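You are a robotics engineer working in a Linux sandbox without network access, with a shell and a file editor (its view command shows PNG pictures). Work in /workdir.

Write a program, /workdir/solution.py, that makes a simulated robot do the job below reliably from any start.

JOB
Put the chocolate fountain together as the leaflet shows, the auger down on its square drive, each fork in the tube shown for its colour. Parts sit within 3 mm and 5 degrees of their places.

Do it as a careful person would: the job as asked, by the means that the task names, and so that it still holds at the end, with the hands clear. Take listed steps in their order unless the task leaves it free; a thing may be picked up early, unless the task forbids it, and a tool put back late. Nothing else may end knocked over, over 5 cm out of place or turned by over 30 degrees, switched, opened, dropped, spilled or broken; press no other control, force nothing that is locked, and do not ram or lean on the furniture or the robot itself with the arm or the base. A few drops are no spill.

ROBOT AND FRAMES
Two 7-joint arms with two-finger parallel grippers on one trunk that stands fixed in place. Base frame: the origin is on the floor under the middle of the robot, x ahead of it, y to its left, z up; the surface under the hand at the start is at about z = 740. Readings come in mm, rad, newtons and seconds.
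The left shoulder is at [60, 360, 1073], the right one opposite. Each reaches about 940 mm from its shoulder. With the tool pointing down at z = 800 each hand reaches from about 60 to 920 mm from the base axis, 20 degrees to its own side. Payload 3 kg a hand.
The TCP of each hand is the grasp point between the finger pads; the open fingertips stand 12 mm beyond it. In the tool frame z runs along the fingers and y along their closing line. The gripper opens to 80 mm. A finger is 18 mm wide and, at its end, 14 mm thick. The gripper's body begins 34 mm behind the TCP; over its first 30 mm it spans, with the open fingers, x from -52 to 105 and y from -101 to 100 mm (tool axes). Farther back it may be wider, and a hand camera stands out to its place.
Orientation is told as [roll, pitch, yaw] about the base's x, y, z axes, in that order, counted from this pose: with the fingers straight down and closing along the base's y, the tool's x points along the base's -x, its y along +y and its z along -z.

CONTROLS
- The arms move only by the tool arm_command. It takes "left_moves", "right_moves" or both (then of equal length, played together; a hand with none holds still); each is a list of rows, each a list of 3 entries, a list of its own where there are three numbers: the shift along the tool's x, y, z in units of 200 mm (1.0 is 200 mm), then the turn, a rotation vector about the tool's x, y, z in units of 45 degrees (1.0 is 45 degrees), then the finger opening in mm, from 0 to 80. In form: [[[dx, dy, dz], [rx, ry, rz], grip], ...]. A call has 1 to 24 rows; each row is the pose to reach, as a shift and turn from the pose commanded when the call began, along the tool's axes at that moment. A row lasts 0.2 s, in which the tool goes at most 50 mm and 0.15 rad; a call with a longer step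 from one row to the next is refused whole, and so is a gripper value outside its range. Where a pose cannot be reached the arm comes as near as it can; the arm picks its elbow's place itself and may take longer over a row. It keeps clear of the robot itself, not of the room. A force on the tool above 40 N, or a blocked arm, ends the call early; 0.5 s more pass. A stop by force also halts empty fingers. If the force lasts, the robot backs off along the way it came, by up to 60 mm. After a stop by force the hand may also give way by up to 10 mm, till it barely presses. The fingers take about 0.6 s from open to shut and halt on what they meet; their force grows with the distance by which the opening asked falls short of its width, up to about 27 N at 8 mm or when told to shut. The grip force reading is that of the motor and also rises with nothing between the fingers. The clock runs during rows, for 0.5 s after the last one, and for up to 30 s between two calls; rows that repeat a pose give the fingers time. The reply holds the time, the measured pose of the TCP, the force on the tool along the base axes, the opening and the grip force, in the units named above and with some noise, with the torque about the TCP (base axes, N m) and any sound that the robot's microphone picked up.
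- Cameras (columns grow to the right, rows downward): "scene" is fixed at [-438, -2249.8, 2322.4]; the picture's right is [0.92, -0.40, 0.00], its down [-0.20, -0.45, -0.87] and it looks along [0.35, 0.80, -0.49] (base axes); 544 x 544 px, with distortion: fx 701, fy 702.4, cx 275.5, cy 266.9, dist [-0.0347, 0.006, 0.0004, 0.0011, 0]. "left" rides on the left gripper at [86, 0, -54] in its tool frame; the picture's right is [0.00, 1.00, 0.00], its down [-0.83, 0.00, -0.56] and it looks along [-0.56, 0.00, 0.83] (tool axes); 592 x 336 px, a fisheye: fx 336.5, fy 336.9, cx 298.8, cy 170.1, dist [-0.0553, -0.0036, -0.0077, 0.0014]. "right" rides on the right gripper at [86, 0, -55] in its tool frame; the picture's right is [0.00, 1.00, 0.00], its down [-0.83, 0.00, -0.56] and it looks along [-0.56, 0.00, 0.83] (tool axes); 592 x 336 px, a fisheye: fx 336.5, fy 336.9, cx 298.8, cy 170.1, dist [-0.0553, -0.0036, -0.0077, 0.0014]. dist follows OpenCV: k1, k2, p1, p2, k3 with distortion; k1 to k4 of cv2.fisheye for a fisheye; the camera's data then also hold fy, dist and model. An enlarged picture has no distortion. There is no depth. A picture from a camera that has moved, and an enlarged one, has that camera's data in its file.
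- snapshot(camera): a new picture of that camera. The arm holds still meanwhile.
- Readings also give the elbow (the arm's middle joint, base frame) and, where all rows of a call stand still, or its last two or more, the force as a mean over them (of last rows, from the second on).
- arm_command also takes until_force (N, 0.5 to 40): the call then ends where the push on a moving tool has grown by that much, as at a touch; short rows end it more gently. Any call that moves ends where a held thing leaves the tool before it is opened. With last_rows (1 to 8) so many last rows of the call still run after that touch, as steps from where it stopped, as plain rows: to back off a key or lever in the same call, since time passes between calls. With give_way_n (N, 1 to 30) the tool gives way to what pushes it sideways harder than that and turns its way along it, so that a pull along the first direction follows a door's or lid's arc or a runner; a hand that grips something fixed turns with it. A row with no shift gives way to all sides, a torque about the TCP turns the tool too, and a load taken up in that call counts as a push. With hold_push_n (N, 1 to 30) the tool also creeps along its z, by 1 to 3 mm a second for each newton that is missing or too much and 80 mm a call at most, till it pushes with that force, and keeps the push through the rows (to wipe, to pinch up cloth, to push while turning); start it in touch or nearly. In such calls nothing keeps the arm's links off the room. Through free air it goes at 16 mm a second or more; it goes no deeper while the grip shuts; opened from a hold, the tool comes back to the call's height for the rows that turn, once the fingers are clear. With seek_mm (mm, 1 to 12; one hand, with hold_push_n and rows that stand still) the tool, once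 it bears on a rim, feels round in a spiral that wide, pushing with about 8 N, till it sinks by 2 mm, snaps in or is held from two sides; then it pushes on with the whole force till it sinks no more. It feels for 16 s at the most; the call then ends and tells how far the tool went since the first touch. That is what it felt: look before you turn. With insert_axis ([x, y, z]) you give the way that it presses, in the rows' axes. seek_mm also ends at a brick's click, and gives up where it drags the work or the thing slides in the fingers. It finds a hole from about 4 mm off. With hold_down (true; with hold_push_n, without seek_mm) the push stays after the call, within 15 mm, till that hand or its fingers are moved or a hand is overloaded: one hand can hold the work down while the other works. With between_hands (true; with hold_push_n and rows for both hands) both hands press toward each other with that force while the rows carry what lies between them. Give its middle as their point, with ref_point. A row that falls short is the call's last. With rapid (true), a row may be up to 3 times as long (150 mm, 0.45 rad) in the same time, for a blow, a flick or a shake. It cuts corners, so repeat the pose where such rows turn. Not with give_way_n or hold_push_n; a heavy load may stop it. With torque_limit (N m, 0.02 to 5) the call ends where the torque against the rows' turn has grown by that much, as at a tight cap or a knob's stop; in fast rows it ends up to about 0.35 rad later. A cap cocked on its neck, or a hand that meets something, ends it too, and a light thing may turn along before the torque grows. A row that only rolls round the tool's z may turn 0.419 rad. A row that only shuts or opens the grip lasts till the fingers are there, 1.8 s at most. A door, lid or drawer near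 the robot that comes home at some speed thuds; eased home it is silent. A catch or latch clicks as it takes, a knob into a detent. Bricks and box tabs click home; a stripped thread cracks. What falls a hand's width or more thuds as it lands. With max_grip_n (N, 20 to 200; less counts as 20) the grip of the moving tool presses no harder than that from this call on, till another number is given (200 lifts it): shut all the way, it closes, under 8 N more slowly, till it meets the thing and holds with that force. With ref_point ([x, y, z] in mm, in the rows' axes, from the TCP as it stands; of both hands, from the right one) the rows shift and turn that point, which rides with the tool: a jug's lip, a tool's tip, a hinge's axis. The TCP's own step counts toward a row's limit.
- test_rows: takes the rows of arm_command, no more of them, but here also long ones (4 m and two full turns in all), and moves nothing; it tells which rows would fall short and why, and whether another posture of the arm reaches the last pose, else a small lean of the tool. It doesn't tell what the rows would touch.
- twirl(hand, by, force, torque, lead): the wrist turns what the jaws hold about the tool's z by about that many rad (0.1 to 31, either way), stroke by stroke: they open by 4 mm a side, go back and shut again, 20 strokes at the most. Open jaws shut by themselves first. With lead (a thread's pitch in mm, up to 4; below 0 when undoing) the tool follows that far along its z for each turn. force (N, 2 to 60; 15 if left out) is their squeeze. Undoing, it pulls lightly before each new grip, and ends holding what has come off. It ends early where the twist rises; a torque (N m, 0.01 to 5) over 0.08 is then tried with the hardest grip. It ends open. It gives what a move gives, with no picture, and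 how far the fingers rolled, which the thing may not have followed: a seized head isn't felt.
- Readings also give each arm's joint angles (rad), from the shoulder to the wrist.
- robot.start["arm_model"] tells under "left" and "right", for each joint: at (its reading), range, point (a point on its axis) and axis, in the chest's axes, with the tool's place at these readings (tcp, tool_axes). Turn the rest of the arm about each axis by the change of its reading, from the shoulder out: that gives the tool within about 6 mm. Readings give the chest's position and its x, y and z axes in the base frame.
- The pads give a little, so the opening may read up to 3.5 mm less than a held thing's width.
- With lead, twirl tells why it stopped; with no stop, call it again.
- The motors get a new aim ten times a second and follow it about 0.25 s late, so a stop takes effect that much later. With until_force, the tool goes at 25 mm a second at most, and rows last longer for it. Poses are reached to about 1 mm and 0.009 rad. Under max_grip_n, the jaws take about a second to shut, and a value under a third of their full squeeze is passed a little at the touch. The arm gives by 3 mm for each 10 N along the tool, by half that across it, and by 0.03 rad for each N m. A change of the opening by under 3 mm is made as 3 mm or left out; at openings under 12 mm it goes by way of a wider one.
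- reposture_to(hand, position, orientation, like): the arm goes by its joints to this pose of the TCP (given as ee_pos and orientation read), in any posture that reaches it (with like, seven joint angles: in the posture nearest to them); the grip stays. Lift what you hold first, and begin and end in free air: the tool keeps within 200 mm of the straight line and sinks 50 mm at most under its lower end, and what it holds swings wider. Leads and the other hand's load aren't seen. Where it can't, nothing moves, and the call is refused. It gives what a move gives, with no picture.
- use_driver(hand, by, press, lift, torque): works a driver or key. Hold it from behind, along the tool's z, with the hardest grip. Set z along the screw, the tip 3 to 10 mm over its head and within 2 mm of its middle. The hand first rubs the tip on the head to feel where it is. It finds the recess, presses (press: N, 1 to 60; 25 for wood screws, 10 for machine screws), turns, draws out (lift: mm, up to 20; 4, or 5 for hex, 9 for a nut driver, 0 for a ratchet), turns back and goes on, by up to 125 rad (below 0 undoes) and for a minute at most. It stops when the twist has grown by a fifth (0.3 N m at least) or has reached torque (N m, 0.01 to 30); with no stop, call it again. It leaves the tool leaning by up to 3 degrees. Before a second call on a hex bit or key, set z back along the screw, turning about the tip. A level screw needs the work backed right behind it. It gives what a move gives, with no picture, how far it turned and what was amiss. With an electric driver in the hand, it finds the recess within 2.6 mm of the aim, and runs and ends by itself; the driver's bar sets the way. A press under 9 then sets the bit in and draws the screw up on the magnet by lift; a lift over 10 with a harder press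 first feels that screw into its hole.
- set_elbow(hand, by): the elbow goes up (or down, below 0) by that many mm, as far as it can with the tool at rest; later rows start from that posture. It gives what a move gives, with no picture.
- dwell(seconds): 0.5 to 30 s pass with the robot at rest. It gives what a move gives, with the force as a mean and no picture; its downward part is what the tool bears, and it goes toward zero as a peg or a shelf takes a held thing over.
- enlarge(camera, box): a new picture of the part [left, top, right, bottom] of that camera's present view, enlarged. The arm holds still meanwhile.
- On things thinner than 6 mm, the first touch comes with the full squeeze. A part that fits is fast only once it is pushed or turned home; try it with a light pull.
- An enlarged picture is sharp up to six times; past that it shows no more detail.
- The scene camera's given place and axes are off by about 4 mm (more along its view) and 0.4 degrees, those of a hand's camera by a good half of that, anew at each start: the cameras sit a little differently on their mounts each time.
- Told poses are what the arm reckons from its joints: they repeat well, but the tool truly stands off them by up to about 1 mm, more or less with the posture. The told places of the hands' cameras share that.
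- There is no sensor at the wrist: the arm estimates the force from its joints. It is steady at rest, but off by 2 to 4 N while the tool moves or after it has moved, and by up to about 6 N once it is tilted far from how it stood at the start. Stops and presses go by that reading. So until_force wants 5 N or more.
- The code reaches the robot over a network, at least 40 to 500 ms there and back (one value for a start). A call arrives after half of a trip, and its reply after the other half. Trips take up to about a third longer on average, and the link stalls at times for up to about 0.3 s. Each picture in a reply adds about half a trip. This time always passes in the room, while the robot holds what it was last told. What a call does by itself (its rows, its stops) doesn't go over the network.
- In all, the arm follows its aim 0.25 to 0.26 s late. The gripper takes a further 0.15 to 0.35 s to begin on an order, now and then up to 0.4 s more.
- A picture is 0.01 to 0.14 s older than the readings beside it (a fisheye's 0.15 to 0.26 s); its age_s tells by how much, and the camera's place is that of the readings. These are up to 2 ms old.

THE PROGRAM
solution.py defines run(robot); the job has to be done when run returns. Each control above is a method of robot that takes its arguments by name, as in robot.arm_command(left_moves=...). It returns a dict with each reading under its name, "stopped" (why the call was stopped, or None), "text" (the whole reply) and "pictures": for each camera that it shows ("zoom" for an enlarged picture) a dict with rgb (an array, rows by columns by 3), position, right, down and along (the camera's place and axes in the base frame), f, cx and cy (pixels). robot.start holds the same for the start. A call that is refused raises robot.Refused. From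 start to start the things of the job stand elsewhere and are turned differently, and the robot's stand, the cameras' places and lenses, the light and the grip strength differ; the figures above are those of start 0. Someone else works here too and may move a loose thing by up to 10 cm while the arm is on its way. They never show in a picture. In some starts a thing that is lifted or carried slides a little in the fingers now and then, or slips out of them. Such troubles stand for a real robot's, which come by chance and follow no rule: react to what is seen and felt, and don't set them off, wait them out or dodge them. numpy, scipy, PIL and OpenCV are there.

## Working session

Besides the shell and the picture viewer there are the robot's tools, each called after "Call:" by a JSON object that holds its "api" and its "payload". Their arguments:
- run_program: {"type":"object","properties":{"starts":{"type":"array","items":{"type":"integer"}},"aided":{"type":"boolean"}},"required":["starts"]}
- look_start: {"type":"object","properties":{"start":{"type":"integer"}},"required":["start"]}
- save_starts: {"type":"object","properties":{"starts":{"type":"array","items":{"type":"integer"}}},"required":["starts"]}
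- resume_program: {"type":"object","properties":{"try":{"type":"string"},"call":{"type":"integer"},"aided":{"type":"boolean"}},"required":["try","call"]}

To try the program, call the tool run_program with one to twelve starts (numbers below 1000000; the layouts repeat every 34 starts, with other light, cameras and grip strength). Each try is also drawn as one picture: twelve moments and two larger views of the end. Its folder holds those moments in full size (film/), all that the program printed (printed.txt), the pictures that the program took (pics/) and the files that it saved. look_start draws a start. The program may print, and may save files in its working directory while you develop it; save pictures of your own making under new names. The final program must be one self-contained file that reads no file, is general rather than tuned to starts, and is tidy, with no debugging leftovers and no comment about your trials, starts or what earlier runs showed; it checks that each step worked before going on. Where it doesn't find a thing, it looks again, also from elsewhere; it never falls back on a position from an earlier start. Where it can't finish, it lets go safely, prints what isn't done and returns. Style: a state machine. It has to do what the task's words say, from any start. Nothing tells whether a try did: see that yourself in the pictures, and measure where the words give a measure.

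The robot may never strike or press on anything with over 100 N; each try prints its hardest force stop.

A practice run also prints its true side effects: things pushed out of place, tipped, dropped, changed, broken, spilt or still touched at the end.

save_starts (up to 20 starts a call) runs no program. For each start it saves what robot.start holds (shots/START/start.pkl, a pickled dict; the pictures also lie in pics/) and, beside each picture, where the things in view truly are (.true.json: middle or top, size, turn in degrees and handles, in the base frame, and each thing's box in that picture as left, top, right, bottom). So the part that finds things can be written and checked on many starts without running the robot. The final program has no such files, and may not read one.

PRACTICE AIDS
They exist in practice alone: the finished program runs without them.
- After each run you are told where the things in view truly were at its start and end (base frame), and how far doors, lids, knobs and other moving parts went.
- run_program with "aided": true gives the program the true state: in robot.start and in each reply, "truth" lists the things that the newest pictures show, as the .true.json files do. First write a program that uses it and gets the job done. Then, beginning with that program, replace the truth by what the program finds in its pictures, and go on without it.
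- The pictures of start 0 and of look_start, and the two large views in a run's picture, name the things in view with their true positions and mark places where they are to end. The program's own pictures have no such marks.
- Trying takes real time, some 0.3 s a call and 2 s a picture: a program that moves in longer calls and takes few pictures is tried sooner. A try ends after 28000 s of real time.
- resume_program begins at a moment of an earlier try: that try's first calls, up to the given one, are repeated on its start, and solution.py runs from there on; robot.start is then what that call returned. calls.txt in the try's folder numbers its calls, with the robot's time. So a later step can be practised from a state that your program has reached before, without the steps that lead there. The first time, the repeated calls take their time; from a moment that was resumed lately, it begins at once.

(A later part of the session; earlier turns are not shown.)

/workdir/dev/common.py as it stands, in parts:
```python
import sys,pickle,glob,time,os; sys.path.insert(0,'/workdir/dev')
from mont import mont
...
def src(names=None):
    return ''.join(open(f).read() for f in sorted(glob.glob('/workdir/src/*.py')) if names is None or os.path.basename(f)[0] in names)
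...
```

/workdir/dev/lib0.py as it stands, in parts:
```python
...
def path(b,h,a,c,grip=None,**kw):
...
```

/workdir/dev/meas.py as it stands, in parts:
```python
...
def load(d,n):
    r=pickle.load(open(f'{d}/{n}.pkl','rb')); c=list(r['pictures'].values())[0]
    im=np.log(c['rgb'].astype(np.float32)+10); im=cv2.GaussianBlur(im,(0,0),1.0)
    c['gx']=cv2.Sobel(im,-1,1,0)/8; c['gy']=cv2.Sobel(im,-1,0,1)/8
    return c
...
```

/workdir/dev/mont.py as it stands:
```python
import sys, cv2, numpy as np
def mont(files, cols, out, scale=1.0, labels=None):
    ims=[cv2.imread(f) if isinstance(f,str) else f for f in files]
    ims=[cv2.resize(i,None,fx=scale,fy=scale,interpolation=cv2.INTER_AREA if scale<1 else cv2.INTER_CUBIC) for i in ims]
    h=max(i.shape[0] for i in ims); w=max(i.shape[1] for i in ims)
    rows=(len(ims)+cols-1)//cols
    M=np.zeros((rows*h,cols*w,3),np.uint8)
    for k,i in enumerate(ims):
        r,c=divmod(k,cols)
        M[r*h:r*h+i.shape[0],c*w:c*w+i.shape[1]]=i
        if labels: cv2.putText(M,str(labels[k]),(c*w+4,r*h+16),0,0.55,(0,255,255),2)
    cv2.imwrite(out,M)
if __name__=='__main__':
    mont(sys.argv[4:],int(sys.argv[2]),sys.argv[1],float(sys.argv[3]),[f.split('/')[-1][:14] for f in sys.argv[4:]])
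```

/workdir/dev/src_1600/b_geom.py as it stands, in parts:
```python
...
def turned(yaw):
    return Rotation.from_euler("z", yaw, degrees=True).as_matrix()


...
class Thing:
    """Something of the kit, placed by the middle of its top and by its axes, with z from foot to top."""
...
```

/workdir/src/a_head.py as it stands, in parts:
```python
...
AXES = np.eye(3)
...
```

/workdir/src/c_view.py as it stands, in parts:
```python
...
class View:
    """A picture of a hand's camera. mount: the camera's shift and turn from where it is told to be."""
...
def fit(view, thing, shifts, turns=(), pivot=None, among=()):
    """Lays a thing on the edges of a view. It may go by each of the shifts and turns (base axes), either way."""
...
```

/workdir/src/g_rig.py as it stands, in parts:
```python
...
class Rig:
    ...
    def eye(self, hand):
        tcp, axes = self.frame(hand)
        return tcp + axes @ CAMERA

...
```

Call:
{"api": "run_program", "payload": {"starts": [451,452,453,454,455,456,457,458,459,460,461,462], "aided": false}}

```text
start 451: the program ran to its end; ended at 1208 s after 737 calls; force stops 0; side effects: none; picture: runs/039_start451/film.png
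truly, at the start (base frame, mm): fountain base middle [560.0, 104.0, 797.0], turned -161.0 degrees; fountain basin middle [577.0, 360.0, 760.0], turned -93.0 degrees; riser tube middle [850.0, -138.0, 774.0], turned -87.0 degrees; large tier middle [514.0, 566.0, 758.0], turned -23.0 degrees; riser tube middle [499.0, -251.0, 774.0], turned 77.0 degrees; medium tier middle [759.0, 576.0, 757.0], turned -11.0 degrees; riser tube middle [678.0, -246.0, 774.0], turned -82.0 degrees; small tier middle [766.0, 312.0, 756.0], turned -88.0 degrees; fountain crown middle [758.0, 166.0, 756.0], turned -36.0 degrees; auger middle [834.0, 401.0, 850.0], turned -83.0 degrees; dipping fork middle [556.0, -123.0, 760.0], turned -78.0 degrees; dipping fork middle [540.0, -53.0, 760.0], turned -78.0 degrees; dipping fork middle [563.0, -158.0, 760.0], turned -78.0 degrees; dipping fork middle [548.0, -88.0, 760.0], turned -78.0 degrees; fork rest middle [540.0, -108.0, 749.0], turned -78.0 degrees; gable wall middle [657.0, -395.0, 796.0], turned -90.0 degrees
truly, at the end (base frame, mm): fountain base middle [560.0, 104.0, 797.0], turned -161.0 degrees; fountain basin middle [592.0, 114.0, 845.0], turned -116.0 degrees; riser tube middle [592.0, 114.0, 876.0], turned 121.0 degrees; large tier middle [593.0, 114.0, 879.0], turned -83.0 degrees; riser tube middle [592.0, 114.0, 987.0], turned 108.0 degrees; medium tier middle [593.0, 114.0, 936.0], turned -78.0 degrees; riser tube middle [592.0, 114.0, 931.0], turned 23.0 degrees; small tier middle [593.0, 114.0, 993.0], turned -118.0 degrees; fountain crown middle [593.0, 114.0, 1025.0], turned -37.0 degrees; auger middle [592.0, 114.0, 941.0], turned -166.0 degrees; dipping fork middle [453.0, 126.0, 832.0], turned -71.0 degrees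; dipping fork middle [466.0, 90.0, 832.0], turned -71.0 degrees; dipping fork middle [478.0, 54.0, 832.0], turned -71.0 degrees; dipping fork middle [490.0, 18.0, 832.0], turned -63.0 degrees; door slab middle [531.0, -395.0, 774.0], turned -90.0 degrees; side wall middle [573.0, -395.0, 776.0], turned -90.0 degrees
forks, from the base's +y to its -y: blue, green, yellow, red
the fountain is assembled

start 452: the program ran to its end; ended at 1060 s after 717 calls; force stops 0; side effects: none; picture: runs/039_start452/film.png
truly, at the start (base frame, mm): fountain base middle [549.0, -13.0, 797.0], turned -169.0 degrees; fountain basin middle [484.0, 238.0, 760.0], turned -176.0 degrees; riser tube middle [828.0, -325.0, 774.0], turned -161.0 degrees; large tier middle [508.0, 455.0, 758.0], turned -143.0 degrees; riser tube middle [524.0, -236.0, 774.0], turned 146.0 degrees; medium tier middle [701.0, 444.0, 757.0], turned 142.0 degrees; riser tube middle [659.0, -374.0, 774.0], turned -137.0 degrees; small tier middle [723.0, 210.0, 756.0], turned -34.0 degrees; fountain crown middle [767.0, -77.0, 756.0], turned -116.0 degrees; auger middle [732.0, 316.0, 850.0], turned -105.0 degrees; dipping fork middle [667.0, -245.0, 760.0], turned -103.0 degrees; dipping fork middle [683.0, -175.0, 760.0], turned -103.0 degrees; dipping fork middle [659.0, -280.0, 760.0], turned -103.0 degrees; dipping fork middle [675.0, -210.0, 760.0], turned -103.0 degrees; narrow pot middle [732.0, 316.0, 777.0], turned -105.0 degrees; fork rest middle [659.0, -225.0, 749.0], turned -103.0 degrees
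truly, at the end (base frame, mm): fountain base middle [549.0, -13.0, 797.0], turned -169.0 degrees; fountain basin middle [581.0, -7.0, 845.0], turned 170.0 degrees; riser tube middle [582.0, -8.0, 987.0], turned -125.0 degrees; large tier middle [582.0, -7.0, 879.0], turned 158.0 degrees; riser tube middle [581.0, -7.0, 876.0], turned 170.0 degrees; medium tier middle [582.0, -7.0, 936.0], turned 119.0 degrees; riser tube middle [582.0, -7.0, 931.0], turned -39.0 degrees; small tier middle [582.0, -8.0, 993.0], turned -21.0 degrees; fountain crown middle [582.0, -7.0, 1025.0], turned -33.0 degrees; auger middle [581.0, -7.0, 941.0], turned -163.0 degrees; dipping fork middle [446.0, 24.0, 832.0], turned -79.0 degrees; dipping fork middle [453.0, -14.0, 832.0], turned -79.0 degrees; dipping fork middle [461.0, -50.0, 832.0], turned -94.0 degrees; dipping fork middle [470.0, -87.0, 832.0], turned -78.0 degrees; door slab middle [531.0, -495.0, 774.0], turned -90.0 degrees; side wall middle [573.0, -495.0, 776.0], turned -90.0 degrees
forks, from the base's +y to its -y: blue, green, yellow, red
the fountain is assembled

start 453: the program ran to its end; ended at 1267 s after 736 calls; force stops 0; side effects: none; picture: runs/039_start453/film.png
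truly, at the start (base frame, mm): fountain base middle [633.0, 38.0, 797.0], turned 180.0 degrees; fountain basin middle [602.0, 252.0, 760.0], turned -92.0 degrees; riser tube middle [598.0, -363.0, 774.0], turned -164.0 degrees; large tier middle [560.0, 457.0, 758.0], turned 37.0 degrees; riser tube middle [686.0, -134.0, 774.0], turned 68.0 degrees; medium tier middle [833.0, 463.0, 757.0], turned -172.0 degrees; riser tube middle [829.0, -354.0, 774.0], turned -110.0 degrees; small tier middle [791.0, 190.0, 756.0], turned -78.0 degrees; fountain crown middle [815.0, 51.0, 756.0], turned -17.0 degrees; auger middle [811.0, 306.0, 850.0], turned -119.0 degrees; dipping fork middle [569.0, -231.0, 760.0], turned -68.0 degrees; dipping fork middle [543.0, -164.0, 760.0], turned -68.0 degrees; dipping fork middle [582.0, -264.0, 760.0], turned -68.0 degrees; dipping fork middle [556.0, -198.0, 760.0], turned -68.0 degrees; fork rest middle [551.0, -219.0, 749.0], turned -68.0 degrees; narrow pot middle [811.0, 306.0, 777.0], turned -119.0 degrees
truly, at the end (base frame, mm): fountain base middle [633.0, 38.0, 797.0], turned 180.0 degrees; fountain basin middle [666.0, 36.0, 845.0], turned -106.0 degrees; riser tube middle [666.0, 37.0, 931.0], turned -75.0 degrees; large tier middle [666.0, 36.0, 879.0], turned -23.0 degrees; riser tube middle [666.0, 36.0, 876.0], turned 30.0 degrees; medium tier middle [666.0, 36.0, 936.0], turned 117.0 degrees; riser tube middle [666.0, 36.0, 987.0], turned -79.0 degrees; small tier middle [665.0, 37.0, 993.0], turned 163.0 degrees; fountain crown middle [665.0, 36.0, 1025.0], turned 156.0 degrees; auger middle [666.0, 37.0, 941.0], turned -179.0 degrees; dipping fork middle [542.0, 95.0, 832.0], turned -90.0 degrees; dipping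 fork middle [541.0, 57.0, 832.0], turned -90.0 degrees; dipping fork middle [540.0, 18.0, 832.0], turned -90.0 degrees; dipping fork middle [540.0, -19.0, 832.0], turned -90.0 degrees; door slab middle [581.0, -495.0, 774.0], turned -90.0 degrees; side wall middle [623.0, -495.0, 776.0], turned -90.0 degrees
forks, from the base's +y to its -y: blue, green, yellow, red
the fountain is assembled

start 454: the program ran to its end; ended at 1387 s after 792 calls; force stops 0; side effects: none; picture: runs/039_start454/film.png
truly, at the start (base frame, mm): fountain base middle [549.0, 56.0, 797.0], turned -115.0 degrees; fountain basin middle [577.0, 311.0, 760.0], turned -93.0 degrees; riser tube middle [770.0, -60.0, 774.0], turned -25.0 degrees; large tier middle [472.0, 519.0, 758.0], turned -35.0 degrees; riser tube middle [840.0, -290.0, 774.0], turned -77.0 degrees; medium tier middle [785.0, 499.0, 757.0], turned -176.0 degrees; riser tube middle [655.0, -171.0, 774.0], turned -120.0 degrees; small tier middle [746.0, 167.0, 756.0], turned -116.0 degrees; fountain crown middle [764.0, -159.0, 756.0], turned 57.0 degrees; auger middle [801.0, 373.0, 850.0], turned -90.0 degrees; dipping fork middle [497.0, -195.0, 760.0], turned -83.0 degrees; dipping fork middle [488.0, -124.0, 760.0], turned -83.0 degrees; dipping fork middle [501.0, -231.0, 760.0], turned -83.0 degrees; dipping fork middle [492.0, -159.0, 760.0], turned -83.0 degrees; fork rest middle [483.0, -179.0, 749.0], turned -83.0 degrees; narrow pot middle [801.0, 373.0, 777.0], turned -90.0 degrees
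truly, at the end (base frame, mm): fountain base middle [549.0, 56.0, 797.0], turned -115.0 degrees; fountain basin middle [564.0, 86.0, 845.0], turned -115.0 degrees; large tier middle [564.0, 85.0, 879.0], turned -110.0 degrees; riser tube middle [564.0, 86.0, 987.0], turned 151.0 degrees; medium tier middle [563.0, 86.0, 936.0], turned 176.0 degrees; riser tube middle [564.0, 86.0, 931.0], turned -90.0 degrees; small tier middle [563.0, 86.0, 993.0], turned -135.0 degrees; fountain crown middle [564.0, 86.0, 1025.0], turned 88.0 degrees; auger middle [564.0, 85.0, 941.0], turned 158.0 degrees; dipping fork middle [460.0, -5.0, 832.0], turned -25.0 degrees; dipping fork middle [494.0, -20.0, 832.0], turned -25.0 degrees; dipping fork middle [528.0, -36.0, 832.0], turned -25.0 degrees; dipping fork middle [562.0, -53.0, 832.0], turned -25.0 degrees; door slab middle [531.0, -445.0, 774.0], turned -90.0 degrees; side wall middle [573.0, -445.0, 776.0], turned -90.0 degrees; side wall middle [615.0, -445.0, 776.0], turned -90.0 degrees
forks, from the base's +y to its -y: blue, green, yellow, red
take: the riser is not where it was
seat: the crown is not where it was
the fountain is assembled

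start 455: the program ran to its end; ended at 1126 s after 726 calls; force stops 0; side effects: none; picture: runs/039_start455/film.png
truly, at the start (base frame, mm): fountain base middle [541.0, 17.0, 797.0], turned 169.0 degrees; fountain basin middle [555.0, 264.0, 760.0], turned -83.0 degrees; riser tube middle [775.0, -290.0, 774.0], turned -54.0 degrees; large tier middle [528.0, 503.0, 758.0], turned -38.0 degrees; riser tube middle [749.0, -160.0, 774.0], turned 34.0 degrees; medium tier middle [853.0, 524.0, 757.0], turned -66.0 degrees; riser tube middle [862.0, -196.0, 774.0], turned 175.0 degrees; small tier middle [741.0, 208.0, 756.0], turned -52.0 degrees; fountain crown middle [744.0, 77.0, 756.0], turned 7.0 degrees; auger middle [724.0, 320.0, 850.0], turned -83.0 degrees; dipping fork middle [627.0, -219.0, 760.0], turned -65.0 degrees; dipping fork middle [596.0, -154.0, 760.0], turned -65.0 degrees; dipping fork middle [642.0, -251.0, 760.0], turned -65.0 degrees; dipping fork middle [611.0, -186.0, 760.0], turned -65.0 degrees; fork rest middle [608.0, -208.0, 749.0], turned -65.0 degrees; gable wall middle [657.0, -445.0, 796.0], turned -90.0 degrees
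truly, at the end (base frame, mm): fountain base middle [541.0, 17.0, 797.0], turned 169.0 degrees; fountain basin middle [573.0, 9.0, 845.0], turned -112.0 degrees; riser tube middle [573.0, 9.0, 987.0], turned -24.0 degrees; large tier middle [573.0, 9.0, 879.0], turned -90.0 degrees; medium tier middle [573.0, 9.0, 936.0], turned 39.0 degrees; small tier middle [572.0, 9.0, 993.0], turned -59.0 degrees; fountain crown middle [573.0, 9.0, 1025.0], turned -69.0 degrees; auger middle [573.0, 9.0, 941.0], turned -96.0 degrees; dipping fork middle [460.0, 90.0, 832.0], turned -102.0 degrees; dipping fork middle [453.0, 52.0, 832.0], turned -102.0 degrees; dipping fork middle [446.0, 16.0, 832.0], turned -101.0 degrees; dipping fork middle [439.0, -22.0, 832.0], turned -101.0 degrees; door slab middle [531.0, -445.0, 774.0], turned -90.0 degrees; side wall middle [573.0, -445.0, 776.0], turned -90.0 degrees; side wall middle [615.0, -445.0, 776.0], turned -90.0 degrees; gable wall middle [657.0, -445.0, 796.0], turned -90.0 degrees
forks, from the base's +y to its -y: blue, green, yellow, red
seat: the small tier has slipped out of the fingers
the fountain is assembled

start 456: the program ran to its end; ended at 1088 s after 724 calls; force stops 0; side effects: none; picture: runs/039_start456/film.png
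truly, at the start (base frame, mm): fountain base middle [543.0, 89.0, 797.0], turned -174.0 degrees; fountain basin middle [664.0, 325.0, 760.0], turned 89.0 degrees; riser tube middle [946.0, -218.0, 774.0], turned -178.0 degrees; large tier middle [457.0, 447.0, 758.0], turned 137.0 degrees; riser tube middle [797.0, -316.0, 774.0], turned 30.0 degrees; medium tier middle [802.0, 526.0, 757.0], turned 97.0 degrees; riser tube middle [730.0, -17.0, 774.0], turned 115.0 degrees; small tier middle [822.0, 219.0, 756.0], turned -90.0 degrees; fountain crown middle [774.0, 78.0, 756.0], turned -111.0 degrees; auger middle [804.0, 313.0, 850.0], turned -88.0 degrees; dipping fork middle [672.0, -202.0, 760.0], turned -71.0 degrees; dipping fork middle [648.0, -134.0, 760.0], turned -71.0 degrees; dipping fork middle [683.0, -236.0, 760.0], turned -71.0 degrees; dipping fork middle [660.0, -168.0, 760.0], turned -71.0 degrees; fork rest middle [654.0, -189.0, 749.0], turned -71.0 degrees
truly, at the end (base frame, mm): fountain base middle [543.0, 89.0, 797.0], turned -174.0 degrees; fountain basin middle [576.0, 91.0, 845.0], turned 59.0 degrees; riser tube middle [575.0, 91.0, 987.0], turned -82.0 degrees; large tier middle [576.0, 91.0, 879.0], turned 92.0 degrees; riser tube middle [576.0, 91.0, 931.0], turned 150.0 degrees; medium tier middle [575.0, 91.0, 936.0], turned 15.0 degrees; riser tube middle [576.0, 91.0, 876.0], turned 47.0 degrees; small tier middle [575.0, 91.0, 993.0], turned -90.0 degrees; fountain crown middle [575.0, 91.0, 1025.0], turned 151.0 degrees; auger middle [575.0, 91.0, 941.0], turned -85.0 degrees; dipping fork middle [444.0, 136.0, 832.0], turned -77.0 degrees; dipping fork middle [449.0, 98.0, 832.0], turned -84.0 degrees; dipping fork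 middle [452.0, 61.0, 832.0], turned -100.0 degrees; dipping fork middle [455.0, 22.0, 832.0], turned -85.0 degrees; door slab middle [581.0, -445.0, 774.0], turned -90.0 degrees; side wall middle [623.0, -445.0, 776.0], turned -90.0 degrees
forks, from the base's +y to its -y: blue, green, yellow, red
the fountain is assembled

start 457: the program ran to its end; ended at 1528 s after 1015 calls; force stops 0; side effects: none; picture: runs/039_start457/film.png
truly, at the start (base frame, mm): fountain base middle [552.0, 13.0, 797.0], turned -18.0 degrees; fountain basin middle [619.0, 254.0, 760.0], turned -94.0 degrees; riser tube middle [911.0, -271.0, 774.0], turned 157.0 degrees; large tier middle [585.0, 494.0, 758.0], turned 44.0 degrees; riser tube middle [618.0, -256.0, 774.0], turned -96.0 degrees; medium tier middle [924.0, 482.0, 757.0], turned -110.0 degrees; riser tube middle [855.0, -354.0, 774.0], turned -129.0 degrees; small tier middle [800.0, 158.0, 756.0], turned -88.0 degrees; fountain crown middle [784.0, -54.0, 756.0], turned -93.0 degrees; auger middle [815.0, 276.0, 850.0], turned -93.0 degrees; dipping fork middle [744.0, -242.0, 760.0], turned -103.0 degrees; dipping fork middle [761.0, -172.0, 760.0], turned -103.0 degrees; dipping fork middle [736.0, -277.0, 760.0], turned -103.0 degrees; dipping fork middle [753.0, -207.0, 760.0], turned -103.0 degrees; fork rest middle [737.0, -222.0, 749.0], turned -103.0 degrees
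truly, at the end (base frame, mm): fountain base middle [552.0, 13.0, 797.0], turned -18.0 degrees; fountain basin middle [520.0, 24.0, 845.0], turned -124.0 degrees; large tier middle [521.0, 24.0, 879.0], turned -61.0 degrees; medium tier middle [520.0, 24.0, 936.0], turned 10.0 degrees; riser tube middle [520.0, 24.0, 987.0], turned -91.0 degrees; small tier middle [520.0, 24.0, 993.0], turned -81.0 degrees; fountain crown middle [520.0, 24.0, 1025.0], turned -78.0 degrees; auger middle [520.0, 24.0, 941.0], turned -107.0 degrees; dipping fork middle [622.0, -70.0, 832.0], turned 72.0 degrees; dipping fork middle [636.0, -34.0, 832.0], turned -108.0 degrees; dipping fork middle [646.0, 2.0, 832.0], turned 72.0 degrees; dipping fork middle [660.0, 39.0, 832.0], turned 72.0 degrees; door slab middle [581.0, -495.0, 774.0], turned -90.0 degrees; side wall middle [623.0, -495.0, 776.0], turned -90.0 degrees
forks, from the base's +y to its -y: blue, green, yellow, red
plant: the yellow fork does not go into its place
plant: the yellow fork does not go into its place
the fountain is assembled

start 458: the program ran to its end; ended at 2075 s after 1295 calls; force stops 0; side effects: none; picture: runs/039_start458/film.png
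truly, at the start (base frame, mm): fountain base middle [641.0, -3.0, 797.0], turned -88.0 degrees; fountain basin middle [564.0, 244.0, 760.0], turned 169.0 degrees; riser tube middle [810.0, -71.0, 774.0], turned 119.0 degrees; large tier middle [533.0, 455.0, 758.0], turned -10.0 degrees; riser tube middle [812.0, -346.0, 774.0], turned 92.0 degrees; medium tier middle [915.0, 472.0, 757.0], turned -103.0 degrees; riser tube middle [629.0, -359.0, 774.0], turned 64.0 degrees; small tier middle [789.0, 208.0, 756.0], turned 0.0 degrees; fountain crown middle [847.0, -244.0, 756.0], turned 67.0 degrees; auger middle [775.0, 349.0, 850.0], turned -68.0 degrees; dipping fork middle [699.0, -249.0, 760.0], turned -97.0 degrees; dipping fork middle [708.0, -177.0, 760.0], turned -97.0 degrees; dipping fork middle [695.0, -284.0, 760.0], turned -97.0 degrees; dipping fork middle [704.0, -213.0, 760.0], turned -97.0 degrees; fork rest middle [690.0, -229.0, 749.0], turned -97.0 degrees; gable wall middle [707.0, -495.0, 796.0], turned -90.0 degrees
truly, at the end (base frame, mm): fountain base middle [641.0, -3.0, 797.0], turned -88.0 degrees; fountain basin middle [641.0, 29.0, 845.0], turned 154.0 degrees; large tier middle [641.0, 29.0, 879.0], turned -63.0 degrees; riser tube middle [641.0, 29.0, 987.0], turned 149.0 degrees; medium tier middle [640.0, 29.0, 936.0], turned -33.0 degrees; riser tube middle [641.0, 29.0, 931.0], turned 170.0 degrees; small tier middle [641.0, 29.0, 993.0], turned -8.0 degrees; fountain crown middle [640.0, 29.0, 1025.0], turned 96.0 degrees; auger middle [641.0, 30.0, 941.0], turned -94.0 degrees; dipping fork middle [588.0, -97.0, 832.0], turned -128.0 degrees; dipping fork middle [627.0, -96.0, 832.0], turned 2.0 degrees; dipping fork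 middle [742.0, -27.0, 760.0], turned -161.0 degrees; dipping fork middle [703.0, -93.0, 832.0], turned 52.0 degrees; door slab middle [581.0, -495.0, 774.0], turned -90.0 degrees; side wall middle [623.0, -495.0, 776.0], turned -90.0 degrees
forks, from the base's +y to its -y: blue, green, yellow, red
seat: the riser has slipped out of the fingers
inspect_forks: the red fork is not where it was
check_seated: the green fork is not seen in its place
choose: there is no way to take the green fork
choose: there is no way to take the green fork
choose: there is no way to take the green fork
choose: there is no way to take the green fork
take: the green fork is not where it was
choose: there is no way to take the green fork
choose: there is no way to take the green fork
choose: there is no way to take the green fork
not done: green fork

start 459: the program ran to its end; ended at 1154 s after 750 calls; force stops 0; side effects: none; picture: runs/039_start459/film.png
truly, at the start (base frame, mm): fountain base middle [579.0, -17.0, 797.0], turned -21.0 degrees; fountain basin middle [558.0, 244.0, 760.0], turned -74.0 degrees; riser tube middle [822.0, -85.0, 774.0], turned 121.0 degrees; large tier middle [641.0, 468.0, 758.0], turned 24.0 degrees; riser tube middle [586.0, -179.0, 774.0], turned 90.0 degrees; medium tier middle [858.0, 410.0, 757.0], turned 87.0 degrees; riser tube middle [740.0, -357.0, 774.0], turned 33.0 degrees; small tier middle [794.0, 122.0, 756.0], turned 78.0 degrees; fountain crown middle [799.0, 16.0, 756.0], turned -100.0 degrees; auger middle [728.0, 302.0, 850.0], turned -78.0 degrees; dipping fork middle [707.0, -243.0, 760.0], turned -87.0 degrees; dipping fork middle [703.0, -171.0, 760.0], turned -87.0 degrees; dipping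 fork middle [709.0, -279.0, 760.0], turned -87.0 degrees; dipping fork middle [705.0, -207.0, 760.0], turned -87.0 degrees; fork rest middle [694.0, -226.0, 749.0], turned -87.0 degrees; narrow pot middle [728.0, 302.0, 777.0], turned -78.0 degrees
truly, at the end (base frame, mm): fountain base middle [579.0, -17.0, 797.0], turned -21.0 degrees; fountain basin middle [549.0, -4.0, 845.0], turned -97.0 degrees; riser tube middle [548.0, -4.0, 931.0], turned 137.0 degrees; large tier middle [548.0, -3.0, 879.0], turned -52.0 degrees; riser tube middle [548.0, -4.0, 876.0], turned 60.0 degrees; medium tier middle [548.0, -3.0, 936.0], turned -63.0 degrees; riser tube middle [548.0, -4.0, 987.0], turned 144.0 degrees; small tier middle [549.0, -3.0, 993.0], turned 55.0 degrees; fountain crown middle [548.0, -3.0, 1025.0], turned 81.0 degrees; auger middle [548.0, -4.0, 941.0], turned -108.0 degrees; dipping fork middle [646.0, -103.0, 832.0], turned 69.0 degrees; dipping fork middle [660.0, -67.0, 832.0], turned 83.0 degrees; dipping fork middle [674.0, -32.0, 832.0], turned 69.0 degrees; dipping fork middle [687.0, 3.0, 832.0], turned 69.0 degrees; door slab middle [581.0, -495.0, 774.0], turned -90.0 degrees; side wall middle [623.0, -495.0, 776.0], turned -90.0 degrees
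forks, from the base's +y to its -y: blue, green, yellow, red
the fountain is assembled

start 460: the program ran to its end; ended at 805 s after 509 calls; force stops 0; side effects: none; picture: runs/039_start460/film.png
truly, at the start (base frame, mm): fountain base middle [577.0, -18.0, 797.0], turned -19.0 degrees; fountain basin middle [551.0, 243.0, 760.0], turned -87.0 degrees; riser tube middle [775.0, -88.0, 774.0], turned 138.0 degrees; large tier middle [546.0, 447.0, 758.0], turned 67.0 degrees; riser tube middle [441.0, -283.0, 774.0], turned 150.0 degrees; medium tier middle [844.0, 402.0, 757.0], turned 59.0 degrees; riser tube middle [856.0, -229.0, 774.0], turned -12.0 degrees; small tier middle [739.0, 185.0, 756.0], turned -20.0 degrees; fountain crown middle [778.0, 44.0, 756.0], turned 85.0 degrees; auger middle [763.0, 280.0, 850.0], turned -89.0 degrees; dipping fork middle [643.0, -257.0, 760.0], turned -79.0 degrees; dipping fork middle [629.0, -187.0, 760.0], turned -79.0 degrees; dipping fork middle [650.0, -292.0, 760.0], turned -79.0 degrees; dipping fork middle [636.0, -222.0, 760.0], turned -79.0 degrees; fork rest middle [628.0, -242.0, 749.0], turned -79.0 degrees; narrow pot middle [763.0, 280.0, 777.0], turned -89.0 degrees
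truly, at the end (base frame, mm): fountain base middle [577.0, -18.0, 797.0], turned -19.0 degrees; fountain basin middle [547.0, -6.0, 845.0], turned -113.0 degrees; riser tube middle [775.0, -88.0, 774.0], turned 138.0 degrees; large tier middle [546.0, 447.0, 758.0], turned 67.0 degrees; riser tube middle [441.0, -283.0, 774.0], turned 150.0 degrees; medium tier middle [844.0, 402.0, 757.0], turned 59.0 degrees; riser tube middle [856.0, -229.0, 774.0], turned -12.0 degrees; small tier middle [739.0, 185.0, 756.0], turned -20.0 degrees; fountain crown middle [379.0, 30.0, 756.0], turned 130.0 degrees; auger middle [763.0, 280.0, 850.0], turned -89.0 degrees; dipping fork middle [643.0, -257.0, 760.0], turned -79.0 degrees; dipping fork middle [629.0, -187.0, 760.0], turned -79.0 degrees; dipping fork middle [650.0, -292.0, 760.0], turned -79.0 degrees; dipping fork middle [636.0, -222.0, 760.0], turned -79.0 degrees; door slab middle [531.0, -495.0, 774.0], turned -90.0 degrees; side wall middle [573.0, -495.0, 776.0], turned -90.0 degrees
forks, from the base's +y to its -y: blue, green, yellow, red
check_seated: the basin is not seen in its place
sight_tower: the base is not where it was
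sight_tower: the base is not where it was
sight_tower: the base is not where it was
sight_tower: the base is not where it was
sight_tower: the base is not where it was
sight_tower: the base is not where it was
sight_tower: the base is not where it was
not done: basin, riser, large tier, riser, medium tier, riser, small tier, auger, crown, red fork, yellow fork, green fork, blue fork

start 461: the program ran to its end; ended at 1057 s after 702 calls; force stops 0; side effects: none; picture: runs/039_start461/film.png
truly, at the start (base frame, mm): fountain base middle [589.0, 44.0, 797.0], turned 90.0 degrees; fountain basin middle [590.0, 283.0, 760.0], turned -94.0 degrees; riser tube middle [820.0, 127.0, 774.0], turned 108.0 degrees; large tier middle [628.0, 520.0, 758.0], turned 157.0 degrees; riser tube middle [617.0, -236.0, 774.0], turned 90.0 degrees; medium tier middle [920.0, 457.0, 757.0], turned -180.0 degrees; riser tube middle [761.0, -330.0, 774.0], turned 111.0 degrees; small tier middle [786.0, 306.0, 756.0], turned -74.0 degrees; fountain crown middle [784.0, -15.0, 756.0], turned 140.0 degrees; auger middle [908.0, 338.0, 850.0], turned -67.0 degrees; dipping fork middle [794.0, -169.0, 760.0], turned -92.0 degrees; dipping fork middle [797.0, -97.0, 760.0], turned -92.0 degrees; dipping fork middle [793.0, -205.0, 760.0], turned -92.0 degrees; dipping fork middle [796.0, -133.0, 760.0], turned -92.0 degrees
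truly, at the end (base frame, mm): fountain base middle [589.0, 44.0, 797.0], turned 90.0 degrees; fountain basin middle [588.0, 11.0, 845.0], turned -117.0 degrees; riser tube middle [588.0, 11.0, 931.0], turned 93.0 degrees; large tier middle [589.0, 11.0, 879.0], turned 89.0 degrees; riser tube middle [589.0, 11.0, 876.0], turned 113.0 degrees; medium tier middle [589.0, 12.0, 936.0], turned -61.0 degrees; riser tube middle [588.0, 11.0, 987.0], turned 82.0 degrees; small tier middle [588.0, 11.0, 993.0], turned -97.0 degrees; fountain crown middle [588.0, 12.0, 1025.0], turned -144.0 degrees; auger middle [589.0, 11.0, 941.0], turned 179.0 degrees; dipping fork middle [644.0, 137.0, 832.0], turned -179.0 degrees; dipping fork middle [607.0, 136.0, 832.0], turned -179.0 degrees; dipping fork middle [568.0, 137.0, 832.0], turned -179.0 degrees; dipping fork middle [530.0, 136.0, 832.0], turned -179.0 degrees; door slab middle [631.0, -445.0, 774.0], turned -90.0 degrees
forks, from the base's +y to its -y: blue, green, yellow, red
the fountain is assembled

start 462: the program ran to its end; ended at 1053 s after 662 calls; force stops 0; side effects: none; picture: runs/039_start462/film.png
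truly, at the start (base frame, mm): fountain base middle [567.0, -10.0, 797.0], turned -96.0 degrees; fountain basin middle [583.0, 257.0, 760.0], turned -3.0 degrees; riser tube middle [538.0, -287.0, 774.0], turned -150.0 degrees; large tier middle [663.0, 459.0, 758.0], turned -82.0 degrees; riser tube middle [888.0, -281.0, 774.0], turned -36.0 degrees; medium tier middle [890.0, 450.0, 757.0], turned -150.0 degrees; riser tube middle [651.0, -366.0, 774.0], turned -126.0 degrees; small tier middle [778.0, 189.0, 756.0], turned -86.0 degrees; fountain crown middle [801.0, -253.0, 756.0], turned -75.0 degrees; auger middle [789.0, 300.0, 850.0], turned -105.0 degrees; dipping fork middle [667.0, -243.0, 760.0], turned -90.0 degrees; dipping fork middle [667.0, -171.0, 760.0], turned -90.0 degrees; dipping fork middle [667.0, -279.0, 760.0], turned -90.0 degrees; dipping fork middle [667.0, -207.0, 760.0], turned -90.0 degrees; fork rest middle [655.0, -225.0, 749.0], turned -90.0 degrees; narrow pot middle [789.0, 300.0, 777.0], turned -105.0 degrees
truly, at the end (base frame, mm): fountain base middle [567.0, -10.0, 797.0], turned -96.0 degrees; fountain basin middle [571.0, 23.0, 845.0], turned -15.0 degrees; riser tube middle [571.0, 23.0, 876.0], turned -121.0 degrees; large tier middle [571.0, 23.0, 879.0], turned -141.0 degrees; riser tube middle [572.0, 23.0, 987.0], turned -170.0 degrees; medium tier middle [571.0, 23.0, 936.0], turned -37.0 degrees; riser tube middle [571.0, 23.0, 931.0], turned -97.0 degrees; small tier middle [571.0, 23.0, 993.0], turned -63.0 degrees; fountain crown middle [572.0, 23.0, 1025.0], turned -45.0 degrees; auger middle [571.0, 23.0, 941.0], turned -91.0 degrees; dipping fork middle [502.0, -97.0, 832.0], turned -46.0 degrees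; dipping fork middle [540.0, -101.0, 832.0], turned -46.0 degrees; dipping fork middle [578.0, -103.0, 832.0], turned -36.0 degrees; dipping fork middle [616.0, -109.0, 832.0], turned 54.0 degrees; door slab middle [581.0, -495.0, 774.0], turned -90.0 degrees; side wall middle [623.0, -495.0, 776.0], turned -90.0 degrees
forks, from the base's +y to its -y: blue, green, yellow, red
the fountain is assembled
```

```bash
cd /workdir && python - <<'E'
import glob,cv2,numpy as np
def fs(s): return sorted(glob.glob(f'runs/039_start{s}/pics/*_zoom.png'),key=lambda f:int(f.split('/')[-1].split('_')[0]))
def tile(f):
    im=cv2.resize(cv2.imread(f),(250,250),interpolation=cv2.INTER_AREA); cv2.putText(im,f.split('/')[-1][:-9],(5,20),0,0.6,(0,255,255),2); return im
def sheet(L,n,out):
    T=[tile(f) for f in L]; T+=[0*T[0]]*(-len(T)%n); cv2.imwrite(out,np.vstack([np.hstack(T[i:i+n]) for i in range(0,len(T),n)]))
a=fs(460); print(len(a)); sheet(a[10:34],6,'v/f460.png')
b=fs(458); print(len(b)); sheet(b[-46:-10],6,'v/f458.png')
E
python - <<'E'
import json,glob
for f in sorted(glob.glob('/workdir/runs/039_start460/pics/*_zoom.json'),key=lambda f:int(f.split('/')[-1].split('_')[0]))[10:26]:
    j=json.load(open(f)); print(f.split('/')[-1],[round(x) for x in j['position']],[round(x,2) for x in j['along']])
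E
```

```text
24
118
095_zoom.json [596, -11, 1044] [0.08, -0.15, -0.99]
104_zoom.json [550, -161, 1086] [0.22, 0.52, -0.83]
111_zoom.json [684, 79, 871] [0.62, -0.26, -0.74]
125_zoom.json [295, -6, 855] [0.62, 0.26, -0.74]
141_zoom.json [478, 44, 966] [0.45, -0.34, -0.83]
301_zoom.json [511, 19, 1117] [0.2, -0.15, -0.97]
310_zoom.json [670, -80, 1084] [-0.48, 0.28, -0.83]
319_zoom.json [481, 42, 966] [0.45, -0.34, -0.83]
359_zoom.json [481, 42, 965] [0.45, -0.34, -0.83]
399_zoom.json [480, 42, 965] [0.45, -0.34, -0.83]
438_zoom.json [481, 42, 965] [0.45, -0.34, -0.83]
476_zoom.json [481, 42, 966] [0.45, -0.34, -0.83]
515_zoom.json [481, 42, 966] [0.45, -0.34, -0.82]
553_zoom.json [481, 43, 966] [0.45, -0.34, -0.83]
```

View /workdir/v/f460.png

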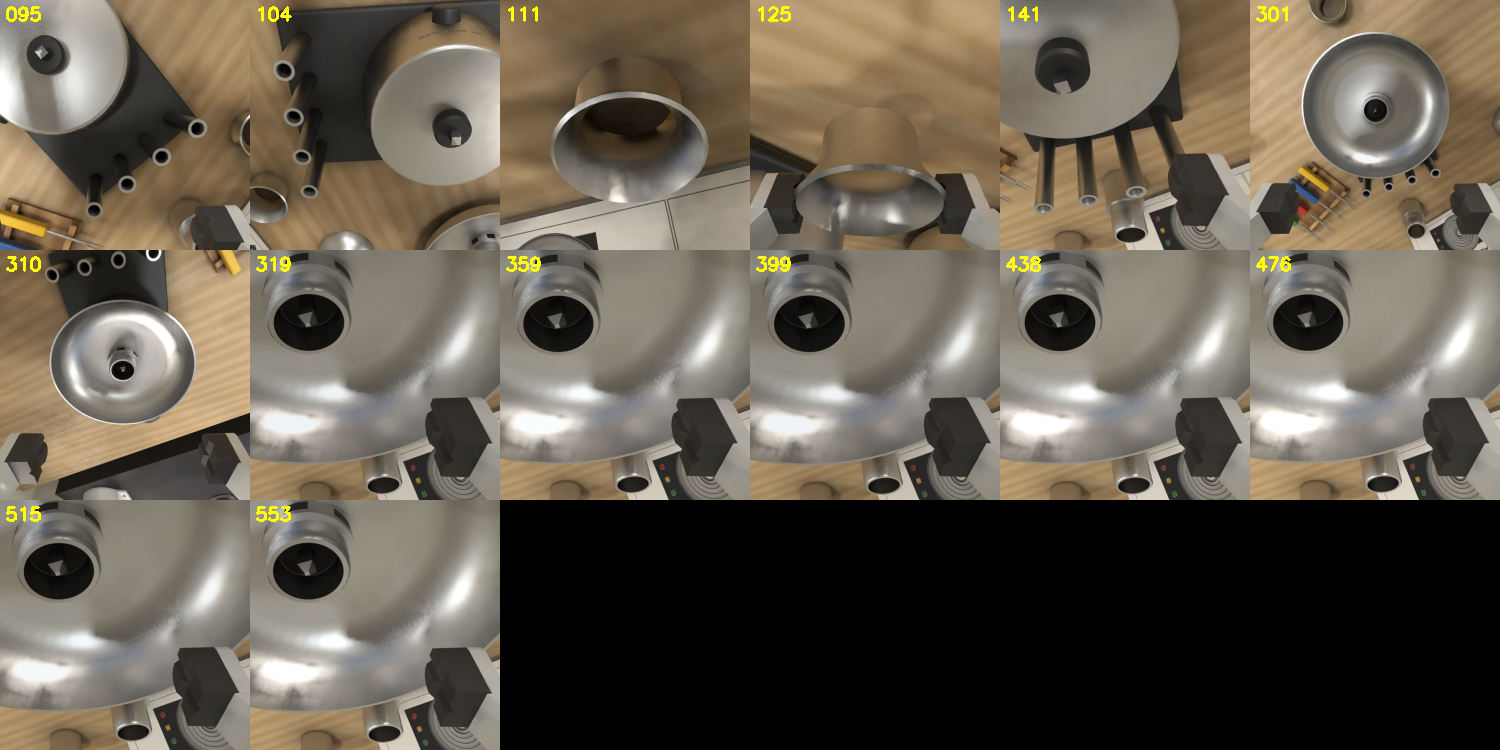

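View /workdir/v/f458.png

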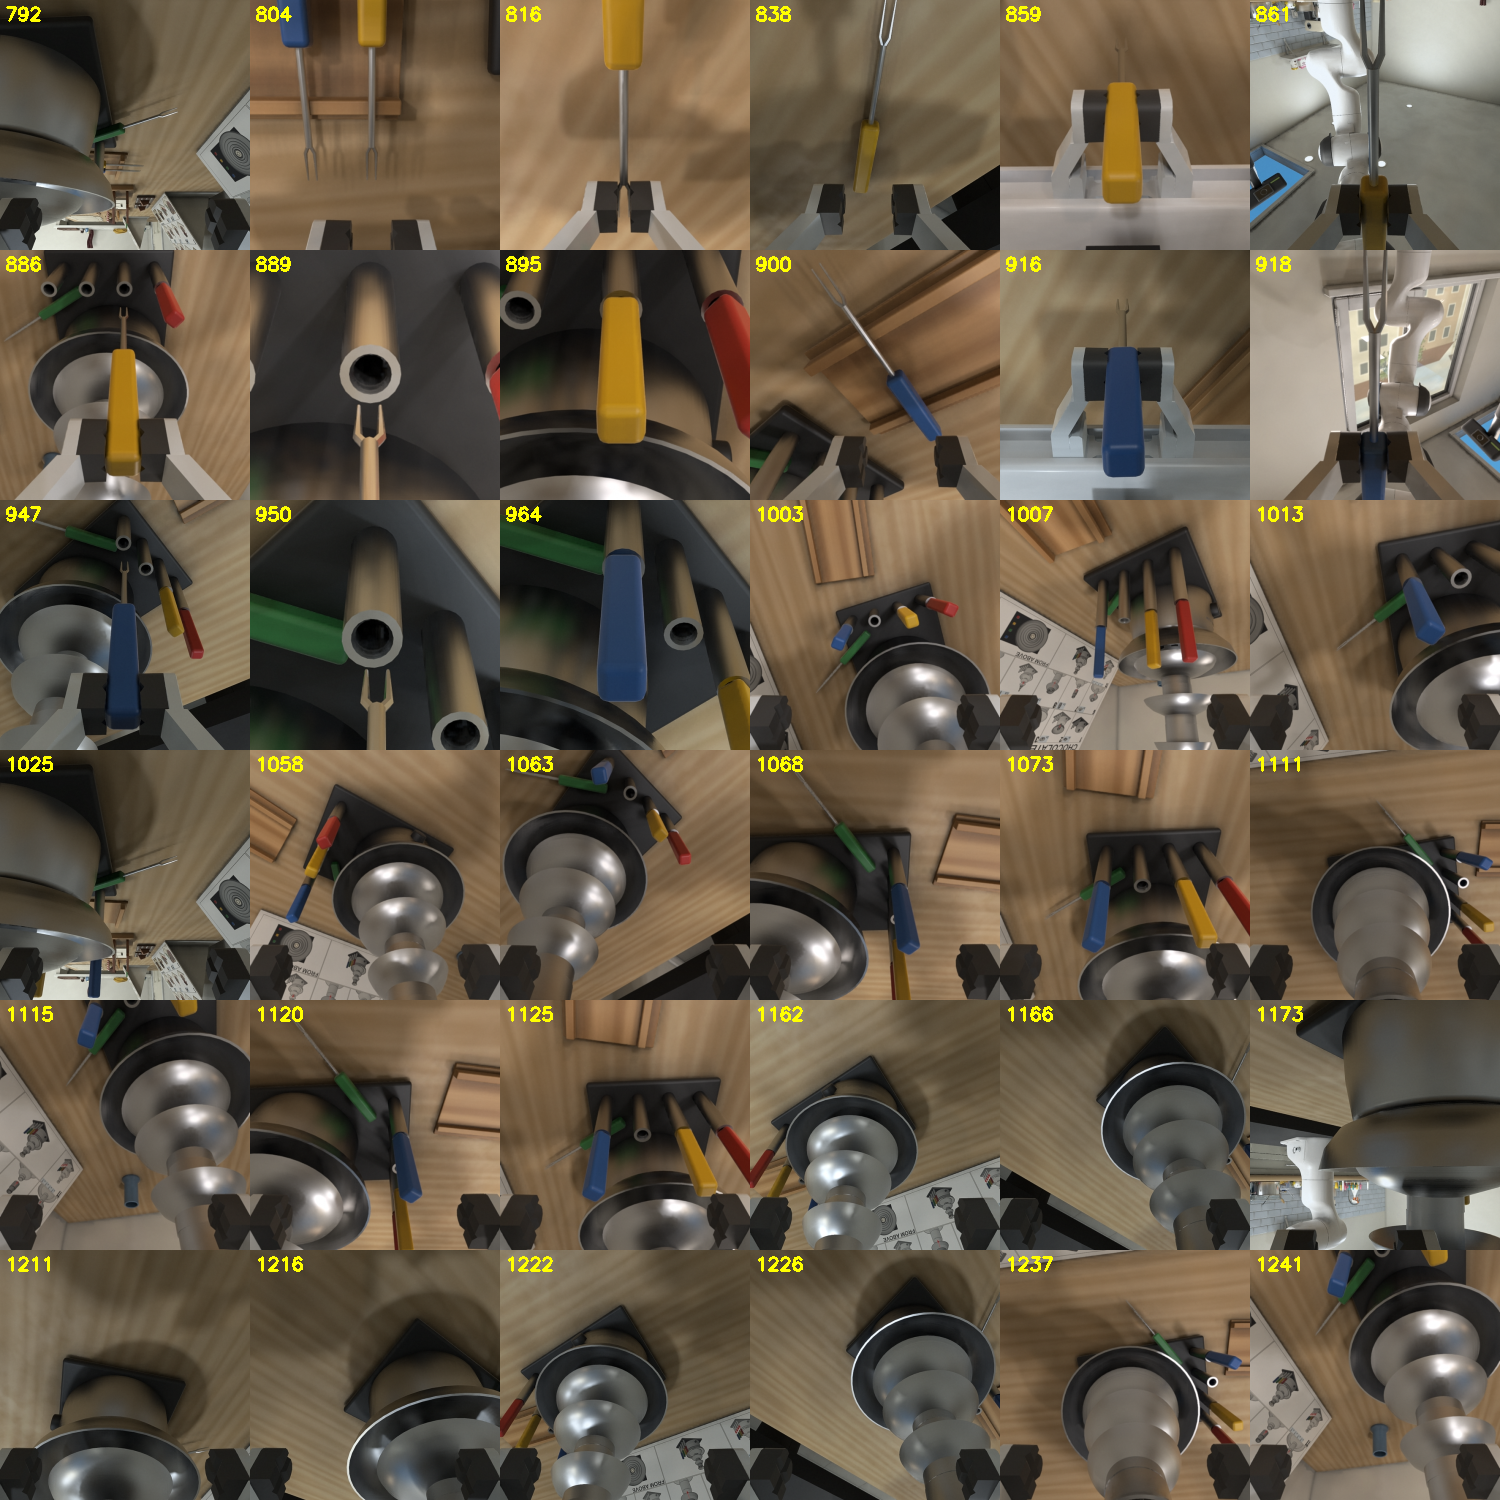

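```bash
cd /workdir && cat > dev/t31.py <<'E'
import sys,json; sys.path.insert(0,'/workdir/dev')
from common import *
exec(src('abcde'),globals())
np.set_printoptions(suppress=True,precision=1,linewidth=200)
def V(f):
    c=json.load(open(f[:-3]+'json')); c['rgb']=cv2.imread(f)[...,::-1].copy()
    return View(c,np.array(c['position'])+[0,0,500],np.eye(3),80,np.zeros(6))
d='runs/039_start460/pics/'
for yaw in (-19,-22,-16):
  for off in ((0,0),(4,-3),(-4,3)):
    f=fit(V(d+'141_zoom.png'),Thing('base',[546+off[0],-6+off[1],840],turned(yaw)),AXES*[10,10,0.3]); print('base',yaw,f.thing.top,round(f.score,2))
for n in ('301','310'):
    f=fit(V(d+n+'_zoom.png'),Thing('basin',[546,-6,855]),AXES*[8,8,0.3]); print('basin',f.thing.top,round(f.score,2))
L=[f for f in sorted(glob.glob(d+'*.png')) if 141<int(f.split('/')[-1].split('_')[0])<275]; print([f.split('/')[-1] for f in L])
M=[f for f in sorted(glob.glob('runs/039_start458/pics/*_zoom.png'),key=lambda f:int(f.split('/')[-1].split('_')[0])) if 660<int(f.split('/')[-1].split('_')[0])<785][-12:]
def tile(f):
    im=cv2.resize(cv2.imread(f),(250,250),interpolation=cv2.INTER_AREA); cv2.putText(im,f.split('/')[-1][:-4],(5,20),0,0.6,(0,255,255),2); return im
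T=[tile(f) for f in L[:12]]; T+=[0*T[0]]*(-len(T)%6); T+=[tile(f) for f in M]; T+=[0*T[0]]*(-len(T)%6)
cv2.imwrite('v/f460.png',np.vstack([np.hstack(T[i:i+6]) for i in range(0,len(T),6)]))
E
python dev/t31.py
```

```text
base -19 [548.6  -9.8 840.3] 0.38
base -19 [548.4 -10.5 840.3] 0.38
base -19 [548.6  -9.7 840.3] 0.39
base -22 [552.8  -5.2 840. ] 0.31
base -22 [552.7  -5.3 840. ] 0.31
base -22 [552.4  -4.9 840. ] 0.3
base -16 [546.4 -16.6 840. ] 0.28
base -16 [546.3 -16.8 840. ] 0.27
base -16 [549.  -13.2 840. ] 0.18
basin [545.9  -6.9 855.2] 0.6
basin [546.8  -6.6 855.2] 0.65
['150_left.png', '162_left.png', '172_left.png', '210_left.png', '245_left.png', '262_left.png', '271_left.png']
```

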